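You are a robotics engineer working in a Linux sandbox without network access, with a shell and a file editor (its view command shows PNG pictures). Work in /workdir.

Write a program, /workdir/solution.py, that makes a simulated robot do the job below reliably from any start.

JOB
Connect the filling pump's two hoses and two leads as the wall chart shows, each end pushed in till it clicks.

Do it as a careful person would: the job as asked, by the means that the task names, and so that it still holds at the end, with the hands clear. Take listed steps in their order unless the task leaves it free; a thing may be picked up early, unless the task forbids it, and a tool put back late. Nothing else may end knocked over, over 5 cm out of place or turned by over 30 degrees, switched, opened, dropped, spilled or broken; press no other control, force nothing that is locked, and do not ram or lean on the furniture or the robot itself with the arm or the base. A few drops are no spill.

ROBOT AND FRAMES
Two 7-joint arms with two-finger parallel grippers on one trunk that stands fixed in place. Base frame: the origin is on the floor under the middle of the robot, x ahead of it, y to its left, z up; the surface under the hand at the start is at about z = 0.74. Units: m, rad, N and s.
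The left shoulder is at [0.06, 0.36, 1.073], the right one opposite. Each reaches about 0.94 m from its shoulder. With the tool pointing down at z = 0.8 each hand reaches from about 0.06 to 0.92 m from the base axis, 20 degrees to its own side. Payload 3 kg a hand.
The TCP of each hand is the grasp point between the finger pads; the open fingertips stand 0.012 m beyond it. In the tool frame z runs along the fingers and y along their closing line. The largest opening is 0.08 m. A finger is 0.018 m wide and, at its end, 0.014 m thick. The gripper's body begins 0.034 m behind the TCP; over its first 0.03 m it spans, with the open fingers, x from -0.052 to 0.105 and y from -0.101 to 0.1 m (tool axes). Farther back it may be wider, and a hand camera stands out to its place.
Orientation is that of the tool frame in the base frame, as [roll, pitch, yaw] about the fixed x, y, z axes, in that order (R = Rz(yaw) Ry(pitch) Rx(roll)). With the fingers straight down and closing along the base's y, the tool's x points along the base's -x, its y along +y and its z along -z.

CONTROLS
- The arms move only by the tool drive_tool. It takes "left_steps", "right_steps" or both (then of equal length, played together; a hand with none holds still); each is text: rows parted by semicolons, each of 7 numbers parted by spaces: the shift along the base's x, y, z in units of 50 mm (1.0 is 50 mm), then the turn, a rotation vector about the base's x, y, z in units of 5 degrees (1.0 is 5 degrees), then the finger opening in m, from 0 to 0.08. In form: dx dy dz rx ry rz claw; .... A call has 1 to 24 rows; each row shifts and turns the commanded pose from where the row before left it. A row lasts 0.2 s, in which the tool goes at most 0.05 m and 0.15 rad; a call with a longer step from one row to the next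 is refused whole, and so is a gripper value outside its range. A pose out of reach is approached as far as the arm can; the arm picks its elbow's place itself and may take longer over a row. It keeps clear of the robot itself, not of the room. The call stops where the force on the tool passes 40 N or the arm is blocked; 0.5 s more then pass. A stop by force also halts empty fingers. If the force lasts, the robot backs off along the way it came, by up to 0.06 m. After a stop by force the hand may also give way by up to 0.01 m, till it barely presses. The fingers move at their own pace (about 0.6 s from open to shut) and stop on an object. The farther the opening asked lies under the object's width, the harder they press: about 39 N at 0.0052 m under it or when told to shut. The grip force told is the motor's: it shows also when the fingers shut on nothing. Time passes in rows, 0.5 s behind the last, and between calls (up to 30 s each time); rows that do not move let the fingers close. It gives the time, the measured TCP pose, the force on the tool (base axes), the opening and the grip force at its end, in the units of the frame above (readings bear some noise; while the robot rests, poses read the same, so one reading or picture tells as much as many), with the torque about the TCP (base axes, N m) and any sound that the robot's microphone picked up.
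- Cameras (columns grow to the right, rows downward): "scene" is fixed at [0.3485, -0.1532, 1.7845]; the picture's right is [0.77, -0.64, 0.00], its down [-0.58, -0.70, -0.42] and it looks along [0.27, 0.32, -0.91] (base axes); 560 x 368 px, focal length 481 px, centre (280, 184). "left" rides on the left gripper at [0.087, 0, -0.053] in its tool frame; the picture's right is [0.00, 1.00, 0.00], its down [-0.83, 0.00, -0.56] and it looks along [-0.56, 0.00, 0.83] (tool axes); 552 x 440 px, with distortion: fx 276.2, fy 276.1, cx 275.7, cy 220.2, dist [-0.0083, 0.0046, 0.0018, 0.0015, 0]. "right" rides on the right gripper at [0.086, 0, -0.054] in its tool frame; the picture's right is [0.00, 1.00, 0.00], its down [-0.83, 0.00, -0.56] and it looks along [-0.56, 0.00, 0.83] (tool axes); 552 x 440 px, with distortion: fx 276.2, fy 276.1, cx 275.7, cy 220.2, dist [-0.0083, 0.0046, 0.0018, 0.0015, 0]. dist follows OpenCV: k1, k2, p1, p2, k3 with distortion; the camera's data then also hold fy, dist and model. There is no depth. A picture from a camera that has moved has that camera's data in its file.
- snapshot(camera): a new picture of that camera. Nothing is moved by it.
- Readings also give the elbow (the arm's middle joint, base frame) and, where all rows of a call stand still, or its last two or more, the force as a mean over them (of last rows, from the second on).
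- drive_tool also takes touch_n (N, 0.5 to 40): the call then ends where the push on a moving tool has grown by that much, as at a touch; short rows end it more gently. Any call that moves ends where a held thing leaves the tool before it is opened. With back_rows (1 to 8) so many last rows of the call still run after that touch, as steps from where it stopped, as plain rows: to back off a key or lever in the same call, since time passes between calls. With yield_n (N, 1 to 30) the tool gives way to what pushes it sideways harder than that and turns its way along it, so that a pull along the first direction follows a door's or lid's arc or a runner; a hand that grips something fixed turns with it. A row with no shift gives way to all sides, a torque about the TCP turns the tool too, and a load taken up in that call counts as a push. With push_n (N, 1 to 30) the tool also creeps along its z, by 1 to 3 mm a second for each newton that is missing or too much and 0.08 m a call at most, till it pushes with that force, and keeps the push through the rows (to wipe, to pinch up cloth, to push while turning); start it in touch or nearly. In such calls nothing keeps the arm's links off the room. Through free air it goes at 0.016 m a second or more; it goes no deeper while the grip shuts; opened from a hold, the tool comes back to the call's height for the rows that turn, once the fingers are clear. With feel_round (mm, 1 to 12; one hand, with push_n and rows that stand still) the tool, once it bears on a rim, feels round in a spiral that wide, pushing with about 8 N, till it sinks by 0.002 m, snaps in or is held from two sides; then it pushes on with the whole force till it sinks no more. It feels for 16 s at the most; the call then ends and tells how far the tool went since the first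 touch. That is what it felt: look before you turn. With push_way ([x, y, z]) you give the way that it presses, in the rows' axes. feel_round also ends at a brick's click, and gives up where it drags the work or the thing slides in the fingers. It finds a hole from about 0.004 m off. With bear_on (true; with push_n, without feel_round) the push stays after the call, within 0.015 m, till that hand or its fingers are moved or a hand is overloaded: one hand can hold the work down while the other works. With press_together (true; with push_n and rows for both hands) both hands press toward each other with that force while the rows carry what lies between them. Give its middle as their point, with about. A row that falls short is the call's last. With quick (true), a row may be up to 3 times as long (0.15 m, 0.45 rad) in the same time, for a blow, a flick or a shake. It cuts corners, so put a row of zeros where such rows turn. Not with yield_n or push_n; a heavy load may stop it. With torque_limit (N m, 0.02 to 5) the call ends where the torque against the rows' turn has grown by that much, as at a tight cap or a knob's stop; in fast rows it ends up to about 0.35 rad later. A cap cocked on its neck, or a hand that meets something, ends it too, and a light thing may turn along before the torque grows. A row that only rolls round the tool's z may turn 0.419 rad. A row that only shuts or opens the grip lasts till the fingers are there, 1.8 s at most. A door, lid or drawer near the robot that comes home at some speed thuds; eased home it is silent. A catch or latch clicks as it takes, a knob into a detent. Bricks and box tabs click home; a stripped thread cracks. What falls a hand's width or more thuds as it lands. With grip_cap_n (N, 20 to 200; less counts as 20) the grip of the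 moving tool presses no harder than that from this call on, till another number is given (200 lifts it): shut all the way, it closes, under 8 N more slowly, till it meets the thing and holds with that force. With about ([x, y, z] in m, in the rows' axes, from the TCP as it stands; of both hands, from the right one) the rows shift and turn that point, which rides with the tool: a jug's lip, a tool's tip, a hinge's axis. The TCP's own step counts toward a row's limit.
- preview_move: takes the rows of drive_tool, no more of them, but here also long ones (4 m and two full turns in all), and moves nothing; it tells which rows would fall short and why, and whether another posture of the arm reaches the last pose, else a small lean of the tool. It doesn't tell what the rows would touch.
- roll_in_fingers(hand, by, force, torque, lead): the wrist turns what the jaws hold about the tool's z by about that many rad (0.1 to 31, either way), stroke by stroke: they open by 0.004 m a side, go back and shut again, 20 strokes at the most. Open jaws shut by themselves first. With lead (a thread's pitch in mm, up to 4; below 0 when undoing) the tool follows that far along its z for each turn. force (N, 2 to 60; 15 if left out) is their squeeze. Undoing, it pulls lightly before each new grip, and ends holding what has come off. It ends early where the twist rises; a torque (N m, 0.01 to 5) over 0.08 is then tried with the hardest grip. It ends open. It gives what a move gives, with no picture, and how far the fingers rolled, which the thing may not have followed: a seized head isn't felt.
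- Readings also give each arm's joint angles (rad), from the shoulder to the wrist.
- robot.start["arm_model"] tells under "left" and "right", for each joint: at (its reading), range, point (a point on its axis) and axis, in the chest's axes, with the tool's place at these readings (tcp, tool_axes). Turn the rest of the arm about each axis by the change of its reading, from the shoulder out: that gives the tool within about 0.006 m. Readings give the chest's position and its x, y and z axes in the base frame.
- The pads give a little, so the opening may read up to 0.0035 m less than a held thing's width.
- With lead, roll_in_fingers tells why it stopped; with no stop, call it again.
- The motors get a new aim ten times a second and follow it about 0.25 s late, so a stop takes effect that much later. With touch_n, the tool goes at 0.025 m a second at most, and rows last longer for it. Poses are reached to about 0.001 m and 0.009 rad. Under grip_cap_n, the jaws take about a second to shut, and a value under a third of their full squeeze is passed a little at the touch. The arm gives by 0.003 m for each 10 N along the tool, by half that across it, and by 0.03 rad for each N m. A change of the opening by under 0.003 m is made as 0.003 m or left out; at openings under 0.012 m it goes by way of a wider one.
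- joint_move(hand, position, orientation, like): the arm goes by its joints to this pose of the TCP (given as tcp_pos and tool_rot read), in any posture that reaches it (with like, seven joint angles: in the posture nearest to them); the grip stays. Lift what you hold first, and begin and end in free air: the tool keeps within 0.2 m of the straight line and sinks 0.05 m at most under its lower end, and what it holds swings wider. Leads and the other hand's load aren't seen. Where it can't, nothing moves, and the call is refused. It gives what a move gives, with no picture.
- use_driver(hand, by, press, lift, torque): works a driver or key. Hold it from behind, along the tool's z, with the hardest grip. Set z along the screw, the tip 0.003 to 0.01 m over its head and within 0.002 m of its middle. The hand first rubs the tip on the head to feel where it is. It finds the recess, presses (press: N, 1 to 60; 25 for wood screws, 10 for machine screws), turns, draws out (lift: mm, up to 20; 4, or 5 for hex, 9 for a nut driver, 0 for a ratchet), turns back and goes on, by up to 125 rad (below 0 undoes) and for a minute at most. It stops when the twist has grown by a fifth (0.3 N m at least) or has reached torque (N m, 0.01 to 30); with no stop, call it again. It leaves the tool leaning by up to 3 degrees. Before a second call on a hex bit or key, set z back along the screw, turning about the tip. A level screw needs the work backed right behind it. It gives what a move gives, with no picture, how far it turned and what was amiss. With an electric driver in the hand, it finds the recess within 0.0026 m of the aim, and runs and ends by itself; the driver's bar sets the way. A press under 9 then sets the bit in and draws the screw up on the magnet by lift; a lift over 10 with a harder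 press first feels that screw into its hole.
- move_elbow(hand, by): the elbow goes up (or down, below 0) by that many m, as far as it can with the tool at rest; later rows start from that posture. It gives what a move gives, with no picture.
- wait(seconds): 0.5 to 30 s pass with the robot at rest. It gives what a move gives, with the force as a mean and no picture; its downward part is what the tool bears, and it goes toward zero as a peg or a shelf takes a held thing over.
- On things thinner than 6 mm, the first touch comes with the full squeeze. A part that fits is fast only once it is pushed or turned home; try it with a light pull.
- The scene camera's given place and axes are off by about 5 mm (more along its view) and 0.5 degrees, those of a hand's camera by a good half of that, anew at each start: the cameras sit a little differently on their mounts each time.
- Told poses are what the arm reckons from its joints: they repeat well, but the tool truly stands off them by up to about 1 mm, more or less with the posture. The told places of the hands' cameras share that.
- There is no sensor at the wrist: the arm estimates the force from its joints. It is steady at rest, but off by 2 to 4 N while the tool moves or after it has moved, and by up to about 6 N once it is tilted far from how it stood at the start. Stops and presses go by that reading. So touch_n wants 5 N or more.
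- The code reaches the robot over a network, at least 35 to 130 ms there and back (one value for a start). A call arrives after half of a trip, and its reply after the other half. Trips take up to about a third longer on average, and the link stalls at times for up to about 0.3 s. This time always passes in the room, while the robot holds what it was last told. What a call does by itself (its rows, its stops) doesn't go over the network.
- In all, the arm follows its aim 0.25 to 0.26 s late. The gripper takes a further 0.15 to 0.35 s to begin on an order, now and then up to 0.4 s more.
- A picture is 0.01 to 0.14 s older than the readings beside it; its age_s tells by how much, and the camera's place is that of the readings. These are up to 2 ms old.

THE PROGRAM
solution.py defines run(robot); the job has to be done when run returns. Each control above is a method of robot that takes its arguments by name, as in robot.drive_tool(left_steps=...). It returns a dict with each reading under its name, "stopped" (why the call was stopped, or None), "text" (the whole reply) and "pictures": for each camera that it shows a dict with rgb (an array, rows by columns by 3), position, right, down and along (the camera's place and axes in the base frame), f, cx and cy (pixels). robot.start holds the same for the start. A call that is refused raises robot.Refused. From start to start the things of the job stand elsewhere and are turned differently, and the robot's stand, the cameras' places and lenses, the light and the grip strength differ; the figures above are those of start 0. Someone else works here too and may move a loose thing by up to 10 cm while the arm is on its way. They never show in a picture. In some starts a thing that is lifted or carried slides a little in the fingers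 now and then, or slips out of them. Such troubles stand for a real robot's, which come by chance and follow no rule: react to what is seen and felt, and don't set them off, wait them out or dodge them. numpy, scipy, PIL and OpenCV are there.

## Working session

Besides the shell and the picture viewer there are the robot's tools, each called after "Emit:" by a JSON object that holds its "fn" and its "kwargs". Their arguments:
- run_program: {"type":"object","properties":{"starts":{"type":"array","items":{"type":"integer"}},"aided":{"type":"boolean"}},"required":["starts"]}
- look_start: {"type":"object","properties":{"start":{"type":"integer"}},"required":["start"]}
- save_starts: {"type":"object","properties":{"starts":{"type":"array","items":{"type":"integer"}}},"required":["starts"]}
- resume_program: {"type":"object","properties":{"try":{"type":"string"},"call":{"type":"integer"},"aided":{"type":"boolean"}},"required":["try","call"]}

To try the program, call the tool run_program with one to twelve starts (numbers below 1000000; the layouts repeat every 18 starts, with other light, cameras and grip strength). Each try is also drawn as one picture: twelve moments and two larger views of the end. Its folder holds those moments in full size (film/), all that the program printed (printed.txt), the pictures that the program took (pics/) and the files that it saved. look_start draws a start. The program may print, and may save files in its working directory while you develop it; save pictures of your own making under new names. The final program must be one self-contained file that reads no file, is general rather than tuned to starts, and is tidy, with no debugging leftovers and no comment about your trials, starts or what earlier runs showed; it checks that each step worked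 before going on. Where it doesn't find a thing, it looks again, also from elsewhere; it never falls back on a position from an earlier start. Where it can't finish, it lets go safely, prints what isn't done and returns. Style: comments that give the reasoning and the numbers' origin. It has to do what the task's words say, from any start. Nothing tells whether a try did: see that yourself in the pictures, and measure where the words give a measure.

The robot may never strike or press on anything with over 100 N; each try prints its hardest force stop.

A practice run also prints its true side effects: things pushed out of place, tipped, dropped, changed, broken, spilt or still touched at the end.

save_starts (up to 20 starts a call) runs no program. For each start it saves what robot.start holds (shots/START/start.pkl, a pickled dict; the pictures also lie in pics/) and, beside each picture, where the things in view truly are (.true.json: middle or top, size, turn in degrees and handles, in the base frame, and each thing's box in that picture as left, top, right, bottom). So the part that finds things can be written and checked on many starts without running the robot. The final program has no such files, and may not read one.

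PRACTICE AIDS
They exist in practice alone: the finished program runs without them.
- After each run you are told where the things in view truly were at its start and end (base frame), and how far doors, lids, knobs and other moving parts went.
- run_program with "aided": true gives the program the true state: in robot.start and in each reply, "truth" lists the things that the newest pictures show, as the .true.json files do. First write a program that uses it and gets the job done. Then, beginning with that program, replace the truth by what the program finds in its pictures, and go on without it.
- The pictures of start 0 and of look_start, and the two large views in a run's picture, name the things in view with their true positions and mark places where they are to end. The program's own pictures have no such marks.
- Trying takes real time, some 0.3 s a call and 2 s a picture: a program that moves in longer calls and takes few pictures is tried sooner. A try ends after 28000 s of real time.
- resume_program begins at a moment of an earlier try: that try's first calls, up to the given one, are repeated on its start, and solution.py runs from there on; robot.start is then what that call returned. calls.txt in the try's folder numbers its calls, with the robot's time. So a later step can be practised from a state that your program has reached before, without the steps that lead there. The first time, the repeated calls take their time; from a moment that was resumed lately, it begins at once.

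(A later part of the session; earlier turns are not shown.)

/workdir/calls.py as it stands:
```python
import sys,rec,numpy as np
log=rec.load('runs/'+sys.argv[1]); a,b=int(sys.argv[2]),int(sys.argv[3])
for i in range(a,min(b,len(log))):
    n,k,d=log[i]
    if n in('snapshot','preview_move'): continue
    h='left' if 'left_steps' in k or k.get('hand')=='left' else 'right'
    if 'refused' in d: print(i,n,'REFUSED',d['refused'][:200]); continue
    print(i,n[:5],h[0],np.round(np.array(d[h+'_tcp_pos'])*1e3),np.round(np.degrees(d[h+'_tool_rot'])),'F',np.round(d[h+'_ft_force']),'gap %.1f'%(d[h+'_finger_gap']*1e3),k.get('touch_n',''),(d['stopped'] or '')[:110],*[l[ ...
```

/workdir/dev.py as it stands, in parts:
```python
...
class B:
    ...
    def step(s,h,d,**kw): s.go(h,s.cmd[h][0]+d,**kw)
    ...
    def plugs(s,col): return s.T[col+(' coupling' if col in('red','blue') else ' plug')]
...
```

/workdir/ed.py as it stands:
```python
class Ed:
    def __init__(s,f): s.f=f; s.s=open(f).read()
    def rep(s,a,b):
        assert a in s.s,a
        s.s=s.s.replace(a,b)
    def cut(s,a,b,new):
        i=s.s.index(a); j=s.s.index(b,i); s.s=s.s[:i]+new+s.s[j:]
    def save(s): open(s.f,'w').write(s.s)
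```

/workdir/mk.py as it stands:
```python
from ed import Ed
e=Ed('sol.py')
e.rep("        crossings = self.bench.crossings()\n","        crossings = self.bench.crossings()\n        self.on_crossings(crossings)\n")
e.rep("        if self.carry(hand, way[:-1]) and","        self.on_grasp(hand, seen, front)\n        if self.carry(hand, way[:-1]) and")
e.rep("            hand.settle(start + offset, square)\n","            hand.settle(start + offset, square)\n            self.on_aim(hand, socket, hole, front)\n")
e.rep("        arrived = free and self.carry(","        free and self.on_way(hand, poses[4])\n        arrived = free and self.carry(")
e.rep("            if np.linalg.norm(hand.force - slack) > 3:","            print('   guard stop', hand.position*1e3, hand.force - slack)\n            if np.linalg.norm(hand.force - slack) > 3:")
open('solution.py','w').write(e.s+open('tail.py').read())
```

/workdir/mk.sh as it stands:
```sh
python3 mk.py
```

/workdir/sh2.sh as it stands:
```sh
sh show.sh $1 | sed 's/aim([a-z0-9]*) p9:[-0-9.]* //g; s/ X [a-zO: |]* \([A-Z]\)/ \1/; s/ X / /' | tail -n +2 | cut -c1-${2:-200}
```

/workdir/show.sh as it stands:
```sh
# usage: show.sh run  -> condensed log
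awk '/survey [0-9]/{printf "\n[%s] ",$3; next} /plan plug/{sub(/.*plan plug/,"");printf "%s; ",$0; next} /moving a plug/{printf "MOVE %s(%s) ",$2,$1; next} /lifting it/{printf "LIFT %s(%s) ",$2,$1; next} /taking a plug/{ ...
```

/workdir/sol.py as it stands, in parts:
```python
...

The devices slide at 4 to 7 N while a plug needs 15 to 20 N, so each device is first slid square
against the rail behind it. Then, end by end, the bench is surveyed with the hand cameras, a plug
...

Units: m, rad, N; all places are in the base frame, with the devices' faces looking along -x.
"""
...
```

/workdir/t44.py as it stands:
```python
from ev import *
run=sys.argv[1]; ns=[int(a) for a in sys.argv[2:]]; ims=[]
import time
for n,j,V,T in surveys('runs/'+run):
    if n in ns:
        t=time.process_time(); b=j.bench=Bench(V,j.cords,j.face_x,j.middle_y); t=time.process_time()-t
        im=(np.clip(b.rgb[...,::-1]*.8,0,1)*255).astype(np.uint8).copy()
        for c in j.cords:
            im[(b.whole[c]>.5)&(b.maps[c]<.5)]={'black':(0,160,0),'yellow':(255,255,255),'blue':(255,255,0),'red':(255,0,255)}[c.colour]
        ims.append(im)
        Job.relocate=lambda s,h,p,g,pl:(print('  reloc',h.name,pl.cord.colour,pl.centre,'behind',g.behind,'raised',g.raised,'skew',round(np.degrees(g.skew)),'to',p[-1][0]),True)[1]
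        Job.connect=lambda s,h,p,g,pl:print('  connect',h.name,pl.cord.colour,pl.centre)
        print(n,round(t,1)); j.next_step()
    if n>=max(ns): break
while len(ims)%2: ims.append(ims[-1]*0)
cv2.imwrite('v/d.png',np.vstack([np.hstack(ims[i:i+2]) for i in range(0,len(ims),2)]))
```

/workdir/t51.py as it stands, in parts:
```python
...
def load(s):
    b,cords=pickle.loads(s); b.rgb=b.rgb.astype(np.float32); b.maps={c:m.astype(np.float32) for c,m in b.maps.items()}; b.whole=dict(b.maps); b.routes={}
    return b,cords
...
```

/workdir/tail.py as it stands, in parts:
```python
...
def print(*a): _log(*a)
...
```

View /workdir/v/d.png

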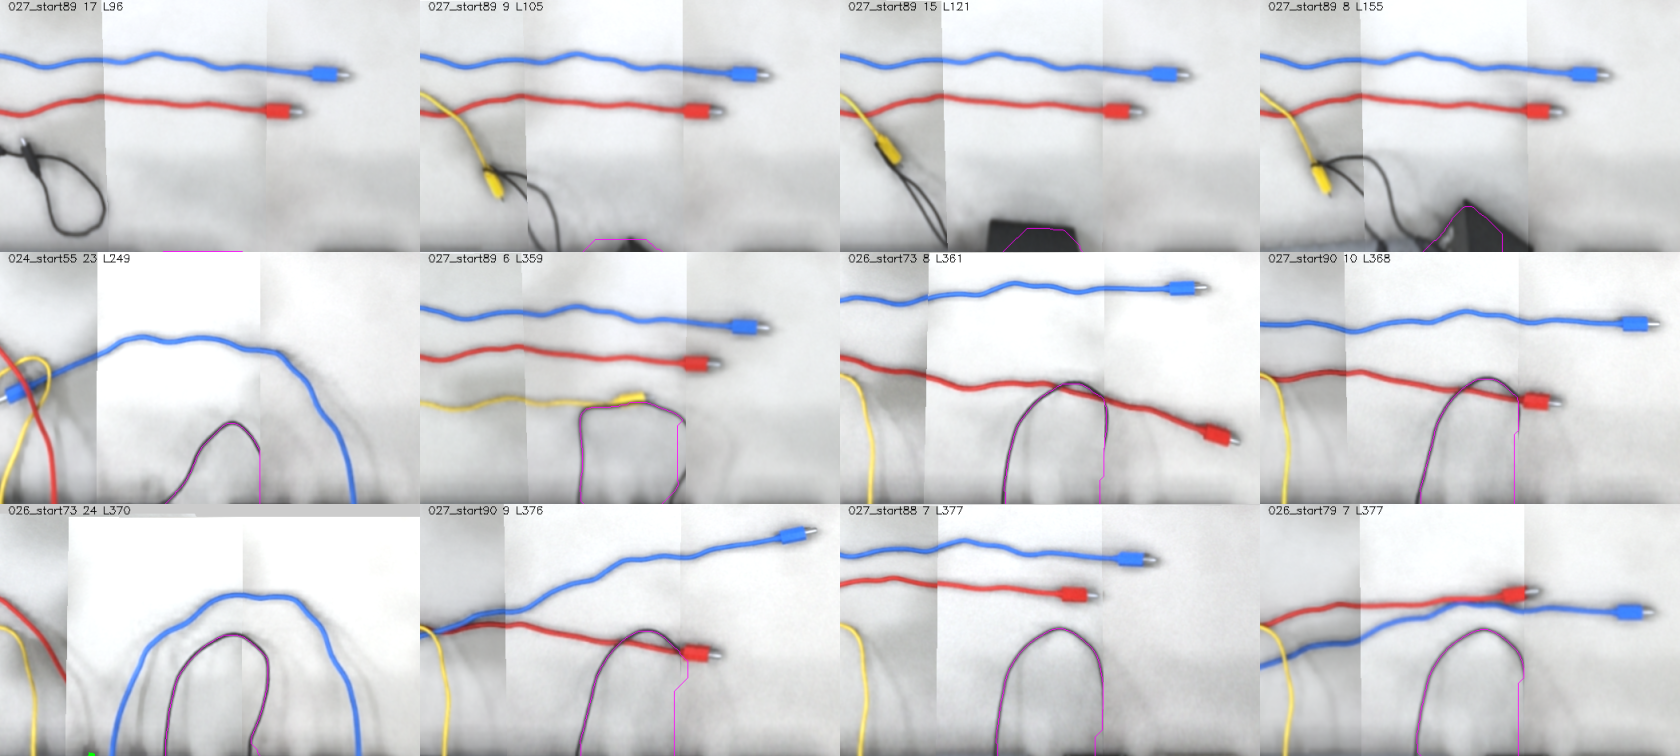

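```bash
cd /workdir && rm /tmp/b1.pkl hov.pkl; sh mk.sh && python3 -c "import solution" && python3 t44.py 027_start89 1 7 && for s in 83 85 88; do echo $s; sh sh2.sh 027_start$s 260; done
```

```text
1 1.5
  connect right yellow [ 0.587 -0.115  0.746]
7 1.2
yellow lead: moving a plug to a free spot
  reloc left yellow [0.587 0.228 0.746] behind 0.079 raised 0.0 skew 0 to [0.558 0.037 0.753]
83
[1] 58 TAKE black DC(58) gy 92 tilt 30 open 27 b0.0 h 15.9 gap 11.9; p24:-26.7CLICK 
[2] 103 MOVE black(103) [627.3 61.4] yaw -73 fit 0.83 raised 0.0 to [571.7 236.3]; gy -48 tilt 8 open 37 b0.0 h 14.2 gap 11.9; 
[3] 133 TAKE black POWER(133) gy -47 tilt 30 open 27 b0.0 h 16.2 gap 11.9; p24:-26.0CLICK 
[4] 175 LIFT yellow(175) [568.5 -35.4] yaw -103 fit 0.86 raised 0.0 to [ 581.7 -162.7]; gy -103 tilt 8 open 14 b0.031 h 14.4 gap 2.4; 
[5] 209 MOVE yellow(209) [ 581.1 -194.8] yaw -89 fit 0.88 raised 0.0 to [ 596.7 -153.7]; gy -64 tilt 8 open 37 b0.0 h None gap 37.7; 
[6] 232 MOVE yellow(232) [ 580.7 -194.9] yaw -88 fit 0.87 raised 0.0 to [ 587.2 -159.2]; gy -92 tilt 8 open 14 b0.031 h 14.1 gap 2.4; 
[7] 262 TAKE yellow SIGNAL(262) gy -75 tilt 30 open 27 b0.0 h 15.9 gap 11.9; p24:-26.8CLICK 
[8] 296 MOVE yellow(296) [605.8 247.7] yaw 65 fit 0.66 raised 0.0 to [589.8 151.1]; gy 69 tilt 8 open 20 b0.031 h 14.1 gap 2.4; 
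[9] 326 TAKE yellow SWITCH(326) gy 50 tilt 30 open 27 b0.0 h 16.2 gap 11.9; p24:-25.8CLICK 
[10] 358 TAKE blue OUTLET(358) gy 93 tilt 30 open 31 b0.0 h 15.8 gap 15.6; p24:-25.9CLICK 
[11] 402 TAKE blue IN(402) gy -91 tilt 30 open 31 b0.0 h 15.7 gap 15.6; p24:-25.6CLICK 
[12] 436 LIFT red(436) [ 537.4 -181. ] yaw -95 fit 0.89 raised 0.0 to [ 471.7 -193.7]; gy -70 tilt 8 open 42 b0.0 h 14.4 gap 15.6; 
[13] 471 TAKE red INLET(471) gy -81 tilt 30 open 31 b0.0 h 15.9 gap 15.6; p24:-26.5CLICK 
[14] 505 TAKE red OUT(505) gy 97 tilt 30 open 31 b0.0 h 15.8 gap 15.6; p24:-33.5 rock:-25.5CLICK 
[15] 
85
[1] 60 TAKE yellow SIGNAL(60) gy -103 tilt 30 open 27 b0.0 h 15.8 gap 12.1; p24:-26.4CLICK 
[2] 94 TAKE yellow SWITCH(94) gy 34 tilt 30 open 35 b0.0 h 16.0 gap 12.1; p24:-24.1CLICK 
[3] 127 LIFT black(127) [511.5 454.3] yaw 94 fit 0.80 raised 0.0 to [551.8 509.6]; gy 94 tilt 8 open 26 b0.0 h 14.0 gap 12.1; 
[4] 161 TAKE black DC(161) gy 99 tilt 30 open 27 b0.0 h 16.1 gap 12.1; p24:-32.2 rock:-28.5 push gap 11.7; rock:-14.0 228 !! move left short [10.8 0.1 6.1] at [699.6 360.5 805.1] stopped False 
[5] 254 LIFT black(254) [583.1 110. ] yaw -67 fit 0.76 raised 0.0 to [581.8 139.6]; gy -67 tilt 8 open 26 b0.0 h 13.7 gap 12.1; 
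[6] 288 TAKE black DC(288) gy 100 tilt 30 open 27 b0.0 h 15.9 gap 12.1; p24:-25.4CLICK 
[7] 334 TAKE black POWER(334) gy -57 tilt 30 open 27 b0.0 h 15.8 gap 12.1; p24:-25.8CLICK 
[8] 379 TAKE blue OUTLET(379) gy 94 tilt 30 open 31 b0.0 h 15.8 gap 15.6; p24:-26.0CLICK 
[9] 411 TAKE blue IN(411) gy -96 tilt 30 open 31 b0.0 h 16.2 gap 15.6; p24:-26.5CLICK 
[10] 445 LIFT red(445) [ 504.2 -152.6] yaw -96 fit 0.87 raised 0.0 to [ 471.8 -190.4]; gy -96 tilt 8 open 30 b0.0 h 14.1 gap 15.8; 
[11] 479 TAKE red INLET(479) gy -91 tilt 30 open 31 b0.0 h 16.3 gap 15.6; p24:-27.0CLICK 
[12] 511 TAKE red OUT(511) gy 96 tilt 30 open 31 b0.0 h 16.1 gap 15.8; p24:-25.4CLICK 
[13] 
88
[1] 80 TAKE yellow SIGNAL(80) gy -101 tilt 30 open 27 b0.0 h 15.9 gap 12.0; p24:-25.9CLICK 
[2] 113 TAKE yellow SWITCH(113) gy 39 tilt 30 open 27 b0.0 h 16.0 gap 12.0; p24:-26.7CLICK 
[3] 156 MOVE black(156) [673. 459.4] yaw 72 fit 0.85 raised 0.0 to [586.6 412.1]; gy 27 tilt 26 open 52 b0.031 h 15.9 gap 2.4; 
[4] 186 LIFT black(186) [610.6 438.7] yaw 47 fit 0.81 raised 0.0 to [561.7 461.5]; gy 47 tilt 8 open 26 b0.0 h 14.2 gap 12.0; 
[5] 220 TAKE black DC(220) gy 92 tilt 30 open 27 b0.0 h 15.9 gap 12.0; p24:-33.4 rock:-29.4CLICK 
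[6] 292 TAKE black POWER(292) gy -69 tilt 30 open 27 b0.0 h 16.0 gap 12.0; p24:-26.2CLICK 
[7] 342 TAKE blue OUTLET(342) gy 87 tilt 30 open 31 b0.0 h 15.8 gap 15.6; p24:-27.5CLICK 
[8] 385 TAKE blue IN(385) gy -97 tilt 30 open 31 b0.0 h 16.2 gap 15.6; p24:-27.1CLICK 
[9] 427 LIFT red(427) [ 493.8 -265.6] yaw -93 fit 0.89 raised 0.0 to [ 471.7 -191.5]; gy -93 tilt 8 open 22 b0.047 h 14.0 gap 4.8; 
[10] 461 TAKE red INLET(461) gy -91 tilt 30 open 31 b0.0 h 15.6 gap 15.6; p24:-27.4 rock:-23.5CLICK 
[11] 497 TAKE red OUT(497) gy 91 tilt 30 open 31 b0.0 h 15.8 gap 16.2; p24:-26.1CLICK 
[12] 
```

```bash
cd /workdir && sed -n '/survey 4$/,/survey 5$/p' runs/027_start85/dev.txt | cut -c1-180; python3 calls.py 027_start85 196 232 | cut -c1-150; sed -n '/survey 5$/,/survey 6$/p' runs/027_start88/dev.txt | cut -c1-180
```

```text
 161 survey 4
 161 X 
 161 black lead: taking a plug to 12 V unit DC
 173    grip l [553.7 497.7 754.9] yaw 99 tilt 30 open 27 behind 0.0 height 16.1 z 756.3 gap 12.1
 174    grasp l yaw 99 fit 0.64 front [ 26.9   0.  -10.1] gap 12.1 err along/side/z [ 2.7  1.5 -4. ] tilt 74 z 10 -> 74 z 10
 183    aim hole-survey [-1.  -1.5 -0.4] true-believed [-1.9  0.2  3.7] true z-790 4 tilt 74
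 184       push 9 to face -33.0 stopped True click False gap 12.1
 188    aim hole-survey [-1.  -1.5 -0.4] true-believed [-2.  -0.7  4.5] true z-790 4 tilt 76
 189       push 9 to face -34.4 stopped True click False gap 12.1
 194    aim hole-survey [-1.  -1.5 -0.4] true-believed [-1.8 -0.9  4.5] true z-790 4 tilt 76
 195       push 9 to face -34.9 stopped True click False gap 12.1
 200    aim hole-survey [-1.  -1.5 -0.4] true-believed [-1.9 -0.9  3.4] true z-790 6 tilt 76
 201       push 9 to face -32.3 stopped False click False gap 12.1
 202       push 24 to face -32.2 stopped True click False gap 12.1
 212       rock [0,0] to face -28.5 click False gap 12.1 False
 216       push 27 to face -24.3 stopped False click False gap 11.7
 226       rock [1,0] to face -14.0 click False gap 11.7 False
 228       !! move left short [10.8  0.1  6.1] at [699.6 360.5 805.1] stopped False
 254 survey 5
196 drive l [680. 361. 801.] [-180.   30.  180.] F [ 1. -1.  0.] gap 12.1  
197 drive l [680. 360. 802.] [-180.   30. -180.] F [-0. -0. -0.] gap 12.1  
198 drive l [680. 361. 803.] [-180.   30.  180.] F [-1. -0. -1.] gap 12.1  
200 drive l [690. 360. 802.] [ 180.   30. -180.] F [-6. -1. -2.] gap 12.1 9 
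201 drive l [690. 361. 802.] [180.  30. 180.] F [-6.  0.  2.] gap 12.1 24 stopped in row 6 (left hand): the force on the tool changed by as much as wa
202 drive l [690. 361. 800.] [180.  32. 180.] F [-24.   0.   3.] gap 12.1  
203 drive l [690. 361. 798.] [180.  36. 180.] F [-23.  -0.   3.] gap 12.1  
204 drive l [692. 361. 796.] [-180.   40.  180.] F [-23.   0.   2.] gap 12.1  
205 drive l [692. 361. 797.] [180.  36. 180.] F [-24.  -2.   2.] gap 12.1  
206 drive l [693. 361. 799.] [-180.   33.  180.] F [-25.  -0.   2.] gap 12.1  
207 drive l [693. 361. 800.] [-180.   30.  180.] F [-24.  -1.   2.] gap 12.1  
208 drive l [693. 360. 800.] [-180.   30. -178.] F [-24.   1.   2.] gap 12.1  
209 drive l [693. 360. 800.] [180.  30. 180.] F [-26.  -1.   2.] gap 12.1  
210 drive l [693. 362. 800.] [-180.   30.  177.] F [-22.  -2.   1.] gap 12.1  
211 drive l [693. 361. 800.] [180.  30. 180.] F [-27.  -0.   3.] gap 12.1  
212 drive l [693. 361. 800.] [180.  30. 180.] F [-1. -1.  1.] gap 18.3  
213 drive l [697. 360. 801.] [ 180.   30. -180.] F [-0. -1. -0.] gap 18.3  
214 drive l [697. 360. 801.] [ 180.   30. -180.] F [ 0. -1. -0.] gap 11.7  
215 drive l [698. 360. 800.] [-180.   30. -180.] F [-12.  -1.   4.] gap 11.7 27 
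216 drive l [700. 361. 796.] [-180.   32. -180.] F [-26.  -1.   4.] gap 11.7  
217 drive l [700. 361. 795.] [-180.   35. -180.] F [-27.   0.   4.] gap 11.7  
218 drive l [700. 361. 793.] [-180.   39. -180.] F [-27.  -0.   4.] gap 11.7  
219 drive l [702. 361. 793.] [-180.   35. -180.] F [-25.   1.   0.] gap 11.7  
220 drive l [704. 361. 794.] [-180.   32. -180.] F [-24.  -0.  -1.] gap 11.7  
221 drive l [706. 361. 794.] [-180.   29. -180.] F [-24.   0.   1.] gap 11.7  
222 drive l [707. 360. 794.] [-180.   29. -177.] F [-28.   0.   1.] gap 11.7  
223 drive l [708. 361. 794.] [-180.   29. -180.] F [-26.  -1.   1.] gap 11.7  
224 drive l [708. 361. 794.] [180.  29. 178.] F [-27.  -3.   1.] gap 11.7  
225 drive l [708. 361. 793.] [-180.   29. -180.] F [-25.  -2.   1.] gap 11.7  
226 drive l [707. 361. 792.] [-180.   29. -180.] F [-0. -1.  1.] gap 17.6  
227 drive l [700. 360. 805.] [-180.   31.  180.] F [-1. -0.  1.] gap 17.6  
228 drive l [700. 360. 805.] [-180.   31.  180.] F [ 0. -2.  1.] gap 0.0  
229 drive l [676. 360. 806.] [-180.   31.  180.] F [ 1. -1. -0.] gap 0.0  
230 drive l [676. 360. 805.] [-180.   31.  180.] F [ 1. -1. -0.] gap 22.0  
231 drive l [675. 360. 815.] [-180.   31.  180.] F [ 0. -1.  1.] gap 22.0  
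 220 survey 5
 220 X 
 220 black lead: taking a plug to 12 V unit DC
 232    grip l [562.3 450.6 754.9] yaw 92 tilt 30 open 27 behind 0.0 height 15.9 z 756.1 gap 12.0
 233    grasp l yaw 92 fit 0.71 front [27.2  0.  -9.9] gap 12.0 err along/side/z [-0.4  0.4 -2. ] tilt 82 z 8 -> 82 z 8
 242    aim hole-survey [-1.   0.4 -1.6] true-believed [1.8 0.  0.7] true z-790 -1 tilt 84
 243       push 9 to face -37.7 stopped True click False gap 12.0
 246    aim hole-survey [-1.   0.4 -1.6] true-believed [1.5 0.2 0.4] true z-790 -1 tilt 84
 247       push 9 to face -38.2 stopped True click False gap 12.0
 252    aim hole-survey [-1.   0.4 -1.6] true-believed [ 1.2 -0.1  0.5] true z-790 -1 tilt 84
 253       push 9 to face -37.9 stopped True click False gap 12.0
 256    aim hole-survey [-1.   0.4 -1.6] true-believed [1.4 0.3 0.1] true z-790 1 tilt 84
 257       push 9 to face -38.4 stopped True click False gap 12.0
 261    aim hole-survey [-1.   0.4 -1.6] true-believed [1.2 0.3 0.3] true z-790 -4 tilt 85
 262       push 9 to face -38.2 stopped True click False gap 12.0
 267    aim hole-survey [-1.   0.4 -1.6] true-believed [ 1.1 -0.8  1. ] true z-790 -1 tilt 85
 268       push 9 to face -38.1 stopped True click False gap 12.0
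 273    aim hole-survey [-1.   0.4 -1.6] true-believed [ 1.8 -0.6  0.5] true z-790 -2 tilt 84
 274       push 9 to face -37.8 stopped True click False gap 12.0
 279    aim hole-survey [-1.   0.4 -1.6] true-believed [1.1 0.  0.4] true z-790 4 tilt 85
 280       push 9 to face -34.9 stopped True click False gap 12.0
 281       push 24 to face -33.4 stopped True click False gap 12.0
 282       rock [-3,0] to face -29.4 click True gap 12.0 False
 282 black lead: clicked into 12 V unit DC
 292 survey 6
```

Emit:
{"fn": "run_program", "kwargs": {"starts": [107,91,92,93,94,95,96,97], "aided": true}}

```text
start 107: the program ran to its end; ended at 754 s after 467 calls; force stops 0; side effects: none; picture: runs/028_start107/film.png
truly, at the start (base frame, m): blue hose middle [0.482, 0.12, 0.744]; blue coupling middle [0.497, 0.403, 0.748], turned -166.0 degrees; blue coupling middle [0.467, -0.162, 0.748], turned -124.0 degrees; red hose middle [0.533, 0.06, 0.744]; red coupling middle [0.543, 0.343, 0.748], turned -153.0 degrees; red coupling middle [0.524, -0.223, 0.748], turned -19.0 degrees; black lead middle [0.602, 0.283, 0.743]; black plug middle [0.556, 0.467, 0.746], turned 56.0 degrees; black plug middle [0.649, 0.099, 0.746], turned 43.0 degrees; yellow lead middle [0.596, 0.07, 0.743]; yellow plug middle [0.587, 0.262, 0.746], turned 28.0 degrees; yellow plug middle [0.587, -0.122, 0.746], turned 77.0 degrees; light switch rocker middle [0.833, 0.2, 1.243], turned to 7.0 degrees (shut -7.0, open 7.0); yellow switch box middle [0.717, -0.08, 0.787], turned -88.0 degrees; white supply can middle [0.742, 0.438, 0.838], turned -83.0 degrees; power unit middle [0.728, 0.294, 0.785], turned -85.0 degrees
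truly, at the end (base frame, m): blue hose middle [0.586, 0.291, 0.764]; blue coupling middle [0.715, 0.437, 0.79], turned 132.0 degrees; blue coupling middle [0.715, 0.134, 0.79], turned 56.0 degrees; red hose middle [0.585, -0.07, 0.765]; red coupling middle [0.715, 0.076, 0.79], turned -109.0 degrees; red coupling middle [0.715, -0.224, 0.79], turned -58.0 degrees; black lead middle [0.608, 0.247, 0.769]; black plug middle [0.7, 0.293, 0.79], turned 12.0 degrees; black plug middle [0.712, 0.192, 0.79], turned 90.0 degrees; yellow lead middle [0.604, -0.019, 0.767]; yellow plug middle [0.714, 0.018, 0.79], turned 115.0 degrees; yellow plug middle [0.69, -0.079, 0.79], turned 107.0 degrees; tester spray middle [0.376, -0.702, 0.779], turned -90.0 degrees; yellow cloth middle [0.529, -0.498, 0.758], its own corners [[0.488, -0.56, 0.743], [0.463, -0.434, 0.764], [0.56, -0.522, 0.782], [0.589, -0.623, 0.742]], 27% lying open; white tester jar middle [0.496, -0.732, 0.766], turned -90.0 degrees; teal balm jar middle [0.531, 0.756, 0.757], turned 170.0 degrees
truly, parts that move: light switch rocker turns from -7 (shut) to 7 (open) degrees: 7 at the start, 7 to 7 on the way, 7 at the end
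clicks 8 takes 8 lifts 1 snags 0 drags 0 hooks 0 moves 0 rocks 0 aims 16 odd 1 cpu 42 []

start 91: the program ran to its end; ended at 812 s after 481 calls; force stops 0; side effects: none; picture: runs/028_start91/film.png
truly, at the start (base frame, m): blue hose middle [0.457, 0.138, 0.744]; blue coupling middle [0.448, 0.421, 0.748], turned -161.0 degrees; blue coupling middle [0.468, -0.145, 0.748], turned -119.0 degrees; red hose middle [0.576, 0.187, 0.744]; red coupling middle [0.631, 0.465, 0.748], turned -150.0 degrees; red coupling middle [0.521, -0.09, 0.748], turned -36.0 degrees; black lead middle [0.61, 0.149, 0.744]; black plug middle [0.631, 0.336, 0.746], turned 67.0 degrees; black plug middle [0.594, -0.04, 0.746], turned 170.0 degrees; yellow lead middle [0.617, 0.056, 0.744]; yellow plug middle [0.62, 0.247, 0.746], turned -15.0 degrees; yellow plug middle [0.605, -0.134, 0.746], turned 166.0 degrees; nozzle stand middle [0.731, -0.229, 0.853], turned -90.0 degrees; yellow switch box middle [0.745, -0.097, 0.787], turned -105.0 degrees; light switch rocker middle [0.833, 0.2, 1.243], turned to 7.0 degrees (shut -7.0, open 7.0); filling pump middle [0.776, 0.105, 0.817], turned -90.0 degrees
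truly, at the end (base frame, m): blue hose middle [0.584, 0.286, 0.764]; blue coupling middle [0.715, 0.427, 0.79], turned 118.0 degrees; blue coupling middle [0.715, 0.134, 0.79], turned 84.0 degrees; red hose middle [0.583, -0.074, 0.765]; red coupling middle [0.715, 0.076, 0.79], turned -98.0 degrees; red coupling middle [0.708, -0.231, 0.79], turned 136.0 degrees; black lead middle [0.616, 0.245, 0.769]; black plug middle [0.712, 0.311, 0.79], turned 90.0 degrees; black plug middle [0.712, 0.192, 0.79], turned 90.0 degrees; yellow lead middle [0.617, -0.033, 0.765]; yellow plug middle [0.714, 0.018, 0.79], turned 126.0 degrees; yellow plug middle [0.714, -0.099, 0.79], turned 91.0 degrees; tester spray middle [0.376, -0.702, 0.779], turned -90.0 degrees; yellow cloth middle [0.529, -0.498, 0.758], its own corners [[0.488, -0.56, 0.743], [0.463, -0.434, 0.764], [0.56, -0.522, 0.782], [0.589, -0.623, 0.742]], 27% lying open; white tester jar middle [0.496, -0.732, 0.766], turned -90.0 degrees
truly, parts that move: light switch rocker turns from -7 (shut) to 7 (open) degrees: 7 at the start, 7 to 7 on the way, 7 at the end
clicks 8 takes 8 lifts 3 snags 0 drags 0 hooks 0 moves 0 rocks 1 aims 12 odd 0 cpu 31 []

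start 92: the program ran to its end; ended at 969 s after 555 calls; force stops 1, the hardest at 40 N; side effects: none; picture: runs/028_start92/film.png
truly, at the start (base frame, m): blue hose middle [0.553, 0.194, 0.744]; blue coupling middle [0.508, 0.472, 0.748], turned -147.0 degrees; blue coupling middle [0.593, -0.086, 0.748], turned 96.0 degrees; red hose middle [0.56, 0.04, 0.745]; red coupling middle [0.63, 0.314, 0.748], turned 85.0 degrees; red coupling middle [0.505, -0.238, 0.748], turned -19.0 degrees; black lead middle [0.589, 0.215, 0.745]; black plug middle [0.614, 0.403, 0.746], turned -13.0 degrees; black plug middle [0.538, 0.035, 0.748], turned 68.0 degrees; yellow lead middle [0.583, -0.017, 0.745]; yellow plug middle [0.517, 0.162, 0.747], turned 118.0 degrees; yellow plug middle [0.631, -0.203, 0.746], turned 20.0 degrees; yellow switch box middle [0.721, -0.09, 0.787], turned -103.0 degrees; light switch rocker middle [0.833, 0.2, 1.243], turned to 7.0 degrees (shut -7.0, open 7.0); nozzle stand middle [0.756, -0.217, 0.853], turned -91.0 degrees; white supply can middle [0.751, 0.434, 0.838], turned -86.0 degrees
truly, at the end (base frame, m): blue hose middle [0.585, 0.289, 0.763]; blue coupling middle [0.715, 0.433, 0.79], turned -92.0 degrees; blue coupling middle [0.715, 0.134, 0.79], turned -28.0 degrees; red hose middle [0.584, -0.066, 0.764]; red coupling middle [0.715, 0.076, 0.79], turned -157.0 degrees; red coupling middle [0.715, -0.217, 0.79], turned 20.0 degrees; black lead middle [0.616, 0.254, 0.766]; black plug middle [0.711, 0.306, 0.791], turned -9.0 degrees; black plug middle [0.712, 0.192, 0.79], turned 90.0 degrees; yellow lead middle [0.607, -0.021, 0.766]; yellow plug middle [0.714, 0.018, 0.79], turned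 -100.0 degrees; yellow plug middle [0.695, -0.085, 0.79], turned -83.0 degrees; tester spray middle [0.376, -0.702, 0.779], turned -90.0 degrees; yellow cloth middle [0.529, -0.498, 0.758], its own corners [[0.488, -0.56, 0.743], [0.463, -0.434, 0.764], [0.56, -0.522, 0.782], [0.589, -0.623, 0.742]], 27% lying open; white tester jar middle [0.496, -0.732, 0.766], turned -90.0 degrees
truly, parts that move: light switch rocker turns from -7 (shut) to 7 (open) degrees: 7 at the start, 7 to 7 on the way, 7 at the end
clicks 8 takes 9 lifts 5 snags 0 drags 0 hooks 0 moves 0 rocks 1 aims 13 odd 1 cpu 57 []

start 93: the program ran to its end; ended at 740 s after 466 calls; force stops 0; side effects: none; picture: runs/028_start93/film.png
truly, at the start (base frame, m): blue hose middle [0.556, 0.192, 0.744]; blue coupling middle [0.559, 0.475, 0.748], turned -153.0 degrees; blue coupling middle [0.563, -0.091, 0.748], turned -129.0 degrees; red hose middle [0.589, 0.062, 0.744]; red coupling middle [0.583, 0.344, 0.748], turned -150.0 degrees; red coupling middle [0.595, -0.221, 0.748], turned -15.0 degrees; black lead middle [0.526, 0.188, 0.743]; black plug middle [0.525, 0.377, 0.746], turned 56.0 degrees; black plug middle [0.502, 0.001, 0.746], turned 129.0 degrees; yellow lead middle [0.675, 0.002, 0.743]; yellow plug middle [0.687, 0.194, 0.746], turned 30.0 degrees; yellow plug middle [0.663, -0.19, 0.746], turned 66.0 degrees; power unit middle [0.768, 0.346, 0.785], turned -78.0 degrees; white supply can middle [0.79, 0.488, 0.838], turned -93.0 degrees; light switch rocker middle [0.883, 0.25, 1.243], turned to 7.0 degrees (shut -7.0, open 7.0); nozzle stand middle [0.799, -0.178, 0.853], turned -101.0 degrees
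truly, at the end (base frame, m): blue hose middle [0.637, 0.337, 0.764]; blue coupling middle [0.765, 0.489, 0.79], turned 152.0 degrees; blue coupling middle [0.765, 0.179, 0.79], turned 86.0 degrees; red hose middle [0.635, -0.031, 0.767]; red coupling middle [0.765, 0.121, 0.79], turned -92.0 degrees; red coupling middle [0.765, -0.175, 0.79], turned 177.0 degrees; black lead middle [0.653, 0.289, 0.77]; black plug middle [0.739, 0.34, 0.791], turned -18.0 degrees; black plug middle [0.762, 0.237, 0.79], turned -3.0 degrees; yellow lead middle [0.665, 0.012, 0.767]; yellow plug middle [0.764, 0.063, 0.79], turned -99.0 degrees; yellow plug middle [0.764, -0.05, 0.79], turned -89.0 degrees; tester spray middle [0.426, -0.652, 0.779], turned -90.0 degrees; yellow cloth middle [0.579, -0.448, 0.758], its own corners [[0.538, -0.51, 0.743], [0.513, -0.384, 0.764], [0.61, -0.472, 0.782], [0.639, -0.573, 0.742]], 27% lying open; white tester jar middle [0.546, -0.682, 0.766], turned -90.0 degrees
truly, parts that move: light switch rocker turns from -7 (shut) to 7 (open) degrees: 7 at the start, 7 to 7 on the way, 7 at the end
clicks 8 takes 8 lifts 1 snags 0 drags 0 hooks 0 moves 1 rocks 1 aims 14 odd 0 cpu 47 []

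start 94: the program ran to its end; ended at 910 s after 568 calls; force stops 0; side effects: none; picture: runs/028_start94/film.png
truly, at the start (base frame, m): blue hose middle [0.51, 0.172, 0.745]; blue coupling middle [0.538, 0.454, 0.748], turned 90.0 degrees; blue coupling middle [0.486, -0.109, 0.748], turned -35.0 degrees; red hose middle [0.607, 0.012, 0.744]; red coupling middle [0.654, 0.291, 0.748], turned -150.0 degrees; red coupling middle [0.561, -0.267, 0.748], turned -53.0 degrees; black lead middle [0.536, 0.266, 0.743]; black plug middle [0.495, 0.451, 0.746], turned 35.0 degrees; black plug middle [0.592, 0.084, 0.746], turned 49.0 degrees; yellow lead middle [0.568, 0.067, 0.744]; yellow plug middle [0.517, 0.252, 0.746], turned 16.0 degrees; yellow plug middle [0.61, -0.12, 0.747], turned 100.0 degrees; white supply can middle [0.739, 0.438, 0.838], turned -94.0 degrees; power unit middle [0.745, 0.303, 0.785], turned -77.0 degrees
truly, at the end (base frame, m): blue hose middle [0.588, 0.285, 0.764]; blue coupling middle [0.715, 0.438, 0.79], turned -109.0 degrees; blue coupling middle [0.715, 0.125, 0.79], turned 89.0 degrees; red hose middle [0.585, -0.079, 0.764]; red coupling middle [0.715, 0.067, 0.79], turned -56.0 degrees; red coupling middle [0.715, -0.231, 0.79], turned 25.0 degrees; black lead middle [0.617, 0.248, 0.766]; black plug middle [0.711, 0.299, 0.791], turned -3.0 degrees; black plug middle [0.712, 0.183, 0.79], turned 130.0 degrees; yellow lead middle [0.626, -0.019, 0.769]; yellow plug middle [0.714, 0.009, 0.79], turned -91.0 degrees; yellow plug middle [0.714, -0.1, 0.79], turned -71.0 degrees; tester spray middle [0.376, -0.702, 0.779], turned -90.0 degrees; yellow cloth middle [0.529, -0.498, 0.758], its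 own corners [[0.487, -0.56, 0.743], [0.463, -0.434, 0.764], [0.56, -0.522, 0.782], [0.589, -0.623, 0.742]], 27% lying open; white tester jar middle [0.496, -0.732, 0.766], turned -90.0 degrees; teal balm jar middle [0.531, 0.756, 0.757], turned 170.0 degrees
clicks 8 takes 8 lifts 2 snags 0 drags 0 hooks 0 moves 2 rocks 1 aims 21 odd 1 cpu 63 []

start 95: the program ran to its end; ended at 712 s after 436 calls; force stops 1, the hardest at 40 N; side effects: none; picture: runs/028_start95/film.png
truly, at the start (base frame, m): blue hose middle [0.442, 0.111, 0.744]; blue coupling middle [0.43, 0.393, 0.748], turned -160.0 degrees; blue coupling middle [0.453, -0.172, 0.748], turned -118.0 degrees; red hose middle [0.553, 0.038, 0.744]; red coupling middle [0.523, 0.32, 0.748], turned -151.0 degrees; red coupling middle [0.583, -0.243, 0.748], turned -9.0 degrees; black lead middle [0.569, 0.244, 0.743]; black plug middle [0.55, 0.433, 0.746], turned 44.0 degrees; black plug middle [0.615, 0.061, 0.746], turned 40.0 degrees; yellow lead middle [0.581, -0.004, 0.743]; yellow plug middle [0.548, 0.185, 0.746], turned 52.0 degrees; yellow plug middle [0.621, -0.191, 0.746], turned 87.0 degrees; light switch rocker middle [0.834, 0.2, 1.243], turned to 7.0 degrees (shut -7.0, open 7.0)
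truly, at the end (base frame, m): blue hose middle [0.588, 0.296, 0.764]; blue coupling middle [0.715, 0.448, 0.79], turned 114.0 degrees; blue coupling middle [0.715, 0.134, 0.79], turned 62.0 degrees; red hose middle [0.586, -0.074, 0.764]; red coupling middle [0.715, 0.076, 0.79], turned 140.0 degrees; red coupling middle [0.715, -0.231, 0.79], turned 31.0 degrees; black lead middle [0.615, 0.258, 0.769]; black plug middle [0.712, 0.31, 0.79], turned 155.0 degrees; black plug middle [0.712, 0.192, 0.79], turned 90.0 degrees; yellow lead middle [0.614, -0.025, 0.767]; yellow plug middle [0.714, 0.018, 0.79], turned 179.0 degrees; yellow plug middle [0.714, -0.08, 0.79], turned 85.0 degrees; tester spray middle [0.376, -0.702, 0.779], turned -90.0 degrees; yellow cloth middle [0.529, -0.498, 0.758], its own corners [[0.487, -0.56, 0.743], [0.463, -0.434, 0.764], [0.56, -0.522, 0.782], [0.589, -0.623, 0.742]], 27% lying open; white tester jar middle [0.496, -0.732, 0.766], turned -90.0 degrees
truly, parts that move: light switch rocker turns from -7 (shut) to 7 (open) degrees: 7 at the start, 7 to 7 on the way, 7 at the end
clicks 8 takes 8 lifts 1 snags 0 drags 0 hooks 0 moves 1 rocks 0 aims 14 odd 0 cpu 42 []

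start 96: the program ran to its end; ended at 962 s after 584 calls; force stops 0; side effects: none; picture: runs/028_start96/film.png
truly, at the start (base frame, m): blue hose middle [0.569, 0.209, 0.745]; blue coupling middle [0.507, 0.485, 0.748], turned -150.0 degrees; blue coupling middle [0.634, -0.067, 0.748], turned -121.0 degrees; red hose middle [0.598, 0.263, 0.747]; red coupling middle [0.552, 0.541, 0.748], turned 7.0 degrees; red coupling middle [0.695, 0.0, 0.752], turned -153.0 degrees; black lead middle [0.586, 0.271, 0.743]; black plug middle [0.637, 0.454, 0.746], turned -138.0 degrees; black plug middle [0.534, 0.089, 0.746], turned -66.0 degrees; yellow lead middle [0.681, 0.087, 0.743]; yellow plug middle [0.687, 0.279, 0.746], turned 33.0 degrees; yellow plug middle [0.676, -0.105, 0.746], turned 29.0 degrees; white supply can middle [0.747, 0.535, 0.838], turned -86.0 degrees; power unit middle [0.778, 0.397, 0.785], turned -85.0 degrees; yellow switch box middle [0.801, 0.006, 0.787], turned -83.0 degrees; filling pump middle [0.798, 0.208, 0.817], turned -92.0 degrees
truly, at the end (base frame, m): blue hose middle [0.615, 0.384, 0.764]; blue coupling middle [0.723, 0.534, 0.79], turned 61.0 degrees; blue coupling middle [0.765, 0.237, 0.79], turned 88.0 degrees; red hose middle [0.637, 0.029, 0.765]; red coupling middle [0.765, 0.179, 0.79], turned -91.0 degrees; red coupling middle [0.765, -0.127, 0.79], turned -90.0 degrees; black lead middle [0.659, 0.349, 0.767]; black plug middle [0.749, 0.395, 0.791], turned -5.0 degrees; black plug middle [0.762, 0.295, 0.79], turned 90.0 degrees; yellow lead middle [0.667, 0.069, 0.765]; yellow plug middle [0.764, 0.121, 0.79], turned 179.0 degrees; yellow plug middle [0.764, 0.003, 0.79],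 turned 87.0 degrees; tester spray middle [0.426, -0.602, 0.779], turned -90.0 degrees; white tester jar middle [0.546, -0.632, 0.766], turned -90.0 degrees; yellow cloth middle [0.579, -0.398, 0.758], its own corners [[0.537, -0.46, 0.743], [0.513, -0.334, 0.764], [0.61, -0.422, 0.782], [0.639, -0.523, 0.742]], 27% lying open
clicks 8 takes 8 lifts 3 snags 0 drags 0 hooks 0 moves 2 rocks 1 aims 16 odd 0 cpu 42 []

start 97: the program ran to its end; ended at 954 s after 568 calls; force stops 0; side effects: none; picture: runs/028_start97/film.png
truly, at the start (base frame, m): blue hose middle [0.623, 0.177, 0.745]; blue coupling middle [0.589, 0.456, 0.748], turned -166.0 degrees; blue coupling middle [0.691, -0.098, 0.748], turned -41.0 degrees; red hose middle [0.598, 0.032, 0.744]; red coupling middle [0.566, 0.313, 0.748], turned -86.0 degrees; red coupling middle [0.638, -0.249, 0.748], turned -10.0 degrees; black lead middle [0.631, 0.237, 0.744]; black plug middle [0.659, 0.424, 0.746], turned -1.0 degrees; black plug middle [0.581, 0.056, 0.753], turned -156.0 degrees; yellow lead middle [0.659, 0.037, 0.745]; yellow plug middle [0.711, 0.22, 0.746], turned -11.0 degrees; yellow plug middle [0.647, -0.153, 0.746], turned -174.0 degrees; nozzle stand middle [0.775, -0.228, 0.853], turned -84.0 degrees; yellow switch box middle [0.773, -0.092, 0.787], turned -93.0 degrees; light switch rocker middle [0.883, 0.2, 1.243], turned to 7.0 degrees (shut -7.0, open 7.0); white supply can middle [0.776, 0.438, 0.838], turned -88.0 degrees
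truly, at the end (base frame, m): blue hose middle [0.629, 0.286, 0.764]; blue coupling middle [0.749, 0.437, 0.79], turned -38.0 degrees; blue coupling middle [0.765, 0.13, 0.79], turned 78.0 degrees; red hose middle [0.628, -0.081, 0.768]; red coupling middle [0.765, 0.072, 0.79], turned -84.0 degrees; red coupling middle [0.748, -0.231, 0.79], turned -67.0 degrees; black lead middle [0.667, 0.257, 0.766]; black plug middle [0.761, 0.31, 0.791], turned -8.0 degrees; black plug middle [0.762, 0.188, 0.79], turned 90.0 degrees; yellow lead middle [0.657, -0.032, 0.769]; yellow plug middle [0.764, 0.014, 0.79], turned -90.0 degrees; yellow plug middle [0.748, -0.095, 0.79], turned -89.0 degrees; tester spray middle [0.426, -0.702, 0.779], turned -90.0 degrees; yellow cloth middle [0.579, -0.498, 0.758], its own corners [[0.538, -0.56, 0.743], [0.513, -0.434, 0.764], [0.61, -0.522, 0.782], [0.639, -0.623, 0.742]], 27% lying open; white tester jar middle [0.546, -0.732, 0.766], turned -90.0 degrees; teal balm jar middle [0.581, 0.756, 0.757], turned 170.0 degrees
truly, parts that move: light switch rocker turns from -7 (shut) to 7 (open) degrees: 7 at the start, 7 to 7 on the way, 7 at the end
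clicks 8 takes 8 lifts 3 snags 0 drags 0 hooks 0 moves 1 rocks 1 aims 17 odd 0 cpu 67 []
```

```bash
cd /workdir; grep -h -B3 -A2 '!!' runs/028_start{107,92,94}/dev.txt | cut -c1-170; grep -h "guard stop" runs/02[78]*/dev.txt; sh sh2.sh 028_start92 200
```

```text
  43 push 12 V unit 0.7047 -> 0.7216 True
  48 push pump 0.7206 -> 0.7217 True
  66 push can 0.6946 -> 0.7216 True
  76       !! move left short [-1.3 41.6 -0.9] at [578.7 241.6 959.1] stopped False
  85 survey 1
  85 X 
--
 178 X bla:ured Oblu | blu:ured ubla uyel uyel | red:Oblu Obla
 178 black lead: lifting it clear of the others
 178    plan plug [566.6  25.6] yaw -91 fit 0.65 raised 7.5  to [461.7  42.6]
 188       !! move left short [ 2.  -0.2  4.9] at [568.5  25.  766.5] stopped True
 200 survey 5
 200 X bla:ured Oblu Oblu | blu:ured ubla ubla uyel | red:Oblu Obla
--
  24 push 12 V unit 0.6910 -> 0.7125 False
  29 push pump 0.6955 -> 0.7048 True
  35 push nozzle 0.7030 -> 0.7218 True
  36       !! move right short [164.8 236.6 -43.7] at [ 524.8 -283.4 1016.3] stopped False
  42 push 12 V unit 0.7125 -> 0.7221 True
  49 push start box 0.7180 -> 0.7220 True
[1] 61 LIFT yellow(61) [521.7 153.6] yaw 118 fit 0.82 raised 0.0 to [461.7 202.6]; gy 118 tilt 8 open 26 b0.0 h 14.3 gap 12.2; 
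[2] 96 TAKE yellow SIGNAL(96) gy -76 tilt 30 open 27 b0.0 h 15.9 gap 12.2; p24:-24.9CLICK 
[3] 128 TAKE yellow SWITCH(128) gy 112 tilt 30 open 27 b0.0 h 15.8 gap 12.2; p24:-33.8 rock:-27.3CLICK 
[4] 178 LIFT black(178) [566.6 25.6] yaw -91 fit 0.65 raised 7.5 to [461.7 42.6]; 188 !! move left short [ 2. -0.2 4.9] at [568.5 25. 766.5] stopped True 
[5] 200 LIFT black(200) [616.5 389.9] yaw 85 fit 0.78 raised 0.0 to [461.7 412.6]; gy -70 tilt 26 open 37 b0.0 h 15.6 gap 12.2; 
[6] 234 TAKE black DC(234) gy 104 tilt 30 open 27 b0.0 h 15.7 gap 12.2; p24:-26.8CLICK 
[7] 279 TAKE black POWER(279) gy -107 tilt 30 open 27 b0.0 h 16.0 gap 12.2; p24:-27.5CLICK 
[8] 313 LIFT red(313) [ 506.1 -217. ] yaw -101 fit 0.87 raised 0.0 to [ 481.7 -211.4]; gy -101 tilt 8 open 22 b0.031 h 13.8 gap 5.0; 
[9] 347 TAKE red INLET(347) gy -90 tilt 30 open 31 b0.0 h 16.0 gap 15.8; p24:-25.8CLICK 
[10] 379 TAKE red OUT(379) gy 94 tilt 30 open 31 b0.0 h 15.8 gap 15.8; p24:-26.7CLICK 
[11] 411 LIFT blue(411) [509.1 461.9] yaw 99 fit 0.90 raised 0.0 to [461.7 457.6]; gy 99 tilt 8 open 30 b0.0 h 14.0 gap 15.8; 
[12] 446 TAKE blue OUTLET(446) gy 90 tilt 30 open 31 b0.0 h 16.1 gap 15.8; p24:-27.1CLICK 
[13] 478 TAKE blue IN(478) 
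[14] 494 TAKE blue IN(494) gy -80 tilt 30 open 39 b0.0 h 16.0 gap 15.8; p24:-25.8CLICK 
[15] 
```

```bash
cd /workdir && cat > t53.py <<'E'
import pickle,glob,sys,numpy as np,re
for run in sorted(sum((glob.glob('runs/'+p+'*') for p in sys.argv[1:]),[])):
    log=pickle.load(open(run+'/log.pkl','rb'))
    for i,(n,k,d) in enumerate(log):
        s=d.get('stopped')
        if s and 'as much as was asked' not in s:
            h='left' if 'left_steps' in k else 'right'
            print(run[5:],i,{a:b for a,b in k.items() if 'steps' not in a and a not in('about','push_way')},s[:110],np.round(d[h+'_tcp_pos'],3),np.round(d[h+'_ft_force']))
        if 'refused' in d: print(run[5:],i,n,'REFUSED',d['refused'][:100])
        for l in d.get('text','').splitlines():
            if l.startswith('heard') and 'snap' not in l and 'click' not in l: print(run[5:],i,l[:120])
E
python3 t53.py 028 027_start8[3-8] 027_start90 026 | cut -c1-260
```

```text
026_start72 603 {} stopped in row 1 (left hand): the force on the tool passed its limit at 40 N (the readings are from after the  [0.571 0.445 0.767] [-0. -2.  5.]
026_start72 691 {} stopped in row 1 (left hand): the force on the tool passed its limit at 40 N (the readings are from after the  [0.578 0.451 0.768] [-1. -1.  4.]
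026_start79 353 {'touch_n': 5} stopped in row 8 (left hand): the force on the tool passed its limit at 40 N (the readings are from after the  [0.589 0.445 0.753] [-0. -2.  0.]
027_start83 312 {'touch_n': 5} stopped in row 8 (left hand): the force on the tool passed its limit at 40 N (the readings are from after the  [0.59  0.151 0.754] [ 1. -1.  0.]
027_start84 30 joint_move REFUSED it found no way there; nothing moved
027_start85 343 {'touch_n': 5} stopped in row 8 (left hand): the force on the tool passed its limit at 40 N (the readings are from after the  [0.58  0.109 0.755] [-2. -0.  1.]
028_start92 74 heard: thud
028_start92 187 {} stopped in row 1 (left hand): the force on the tool passed its limit at 40 N (the readings are from after the  [0.568 0.025 0.766] [-1. -1.  0.]
028_start93 25 joint_move REFUSED it found no way there; nothing moved
028_start94 43 joint_move REFUSED it found no way there; nothing moved
028_start95 137 {'touch_n': 5} stopped in row 9 (right hand): the force on the tool passed its limit at 40 N (the readings are from after the [ 0.505 -0.044  0.755] [-0.  1.  2.]
```

```bash
cd /workdir && cat > e4.py <<'E'
from ed import Ed
e=Ed('sol.py')
e.cut('The devices slide at 4 to 7 N','Units: m, rad','''1. The devices slide at 4 to 7 N while a plug needs 15 to 20 N, so each device is first slid square
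   against the rail behind it.
2. The bench is surveyed with the hand cameras before every step. A cord that lies under another is
   lifted clear and laid down straight; a plug that lies too near the devices is moved to a free spot.
3. A free plug is taken from behind, sighted on its socket and pushed in, rocking if need be, till
   it clicks.
4. Devices that stood far from the rail are drawn forward again by their plugs.
5. A last look must find no socket open; if it does, the work goes on from step 2.

''')
e.save()
E
python3 e4.py; cp sol.py solution.py; cp sol.py parts/sol_v7.py; python3 -m pyflakes sol.py 2>&1 | head; awk 'length>130' sol.py | wc -l; awk '{ if (length>m) m=length } END {print m}' sol.py
```

```text
python3.13: No module named pyflakes
6
142
```

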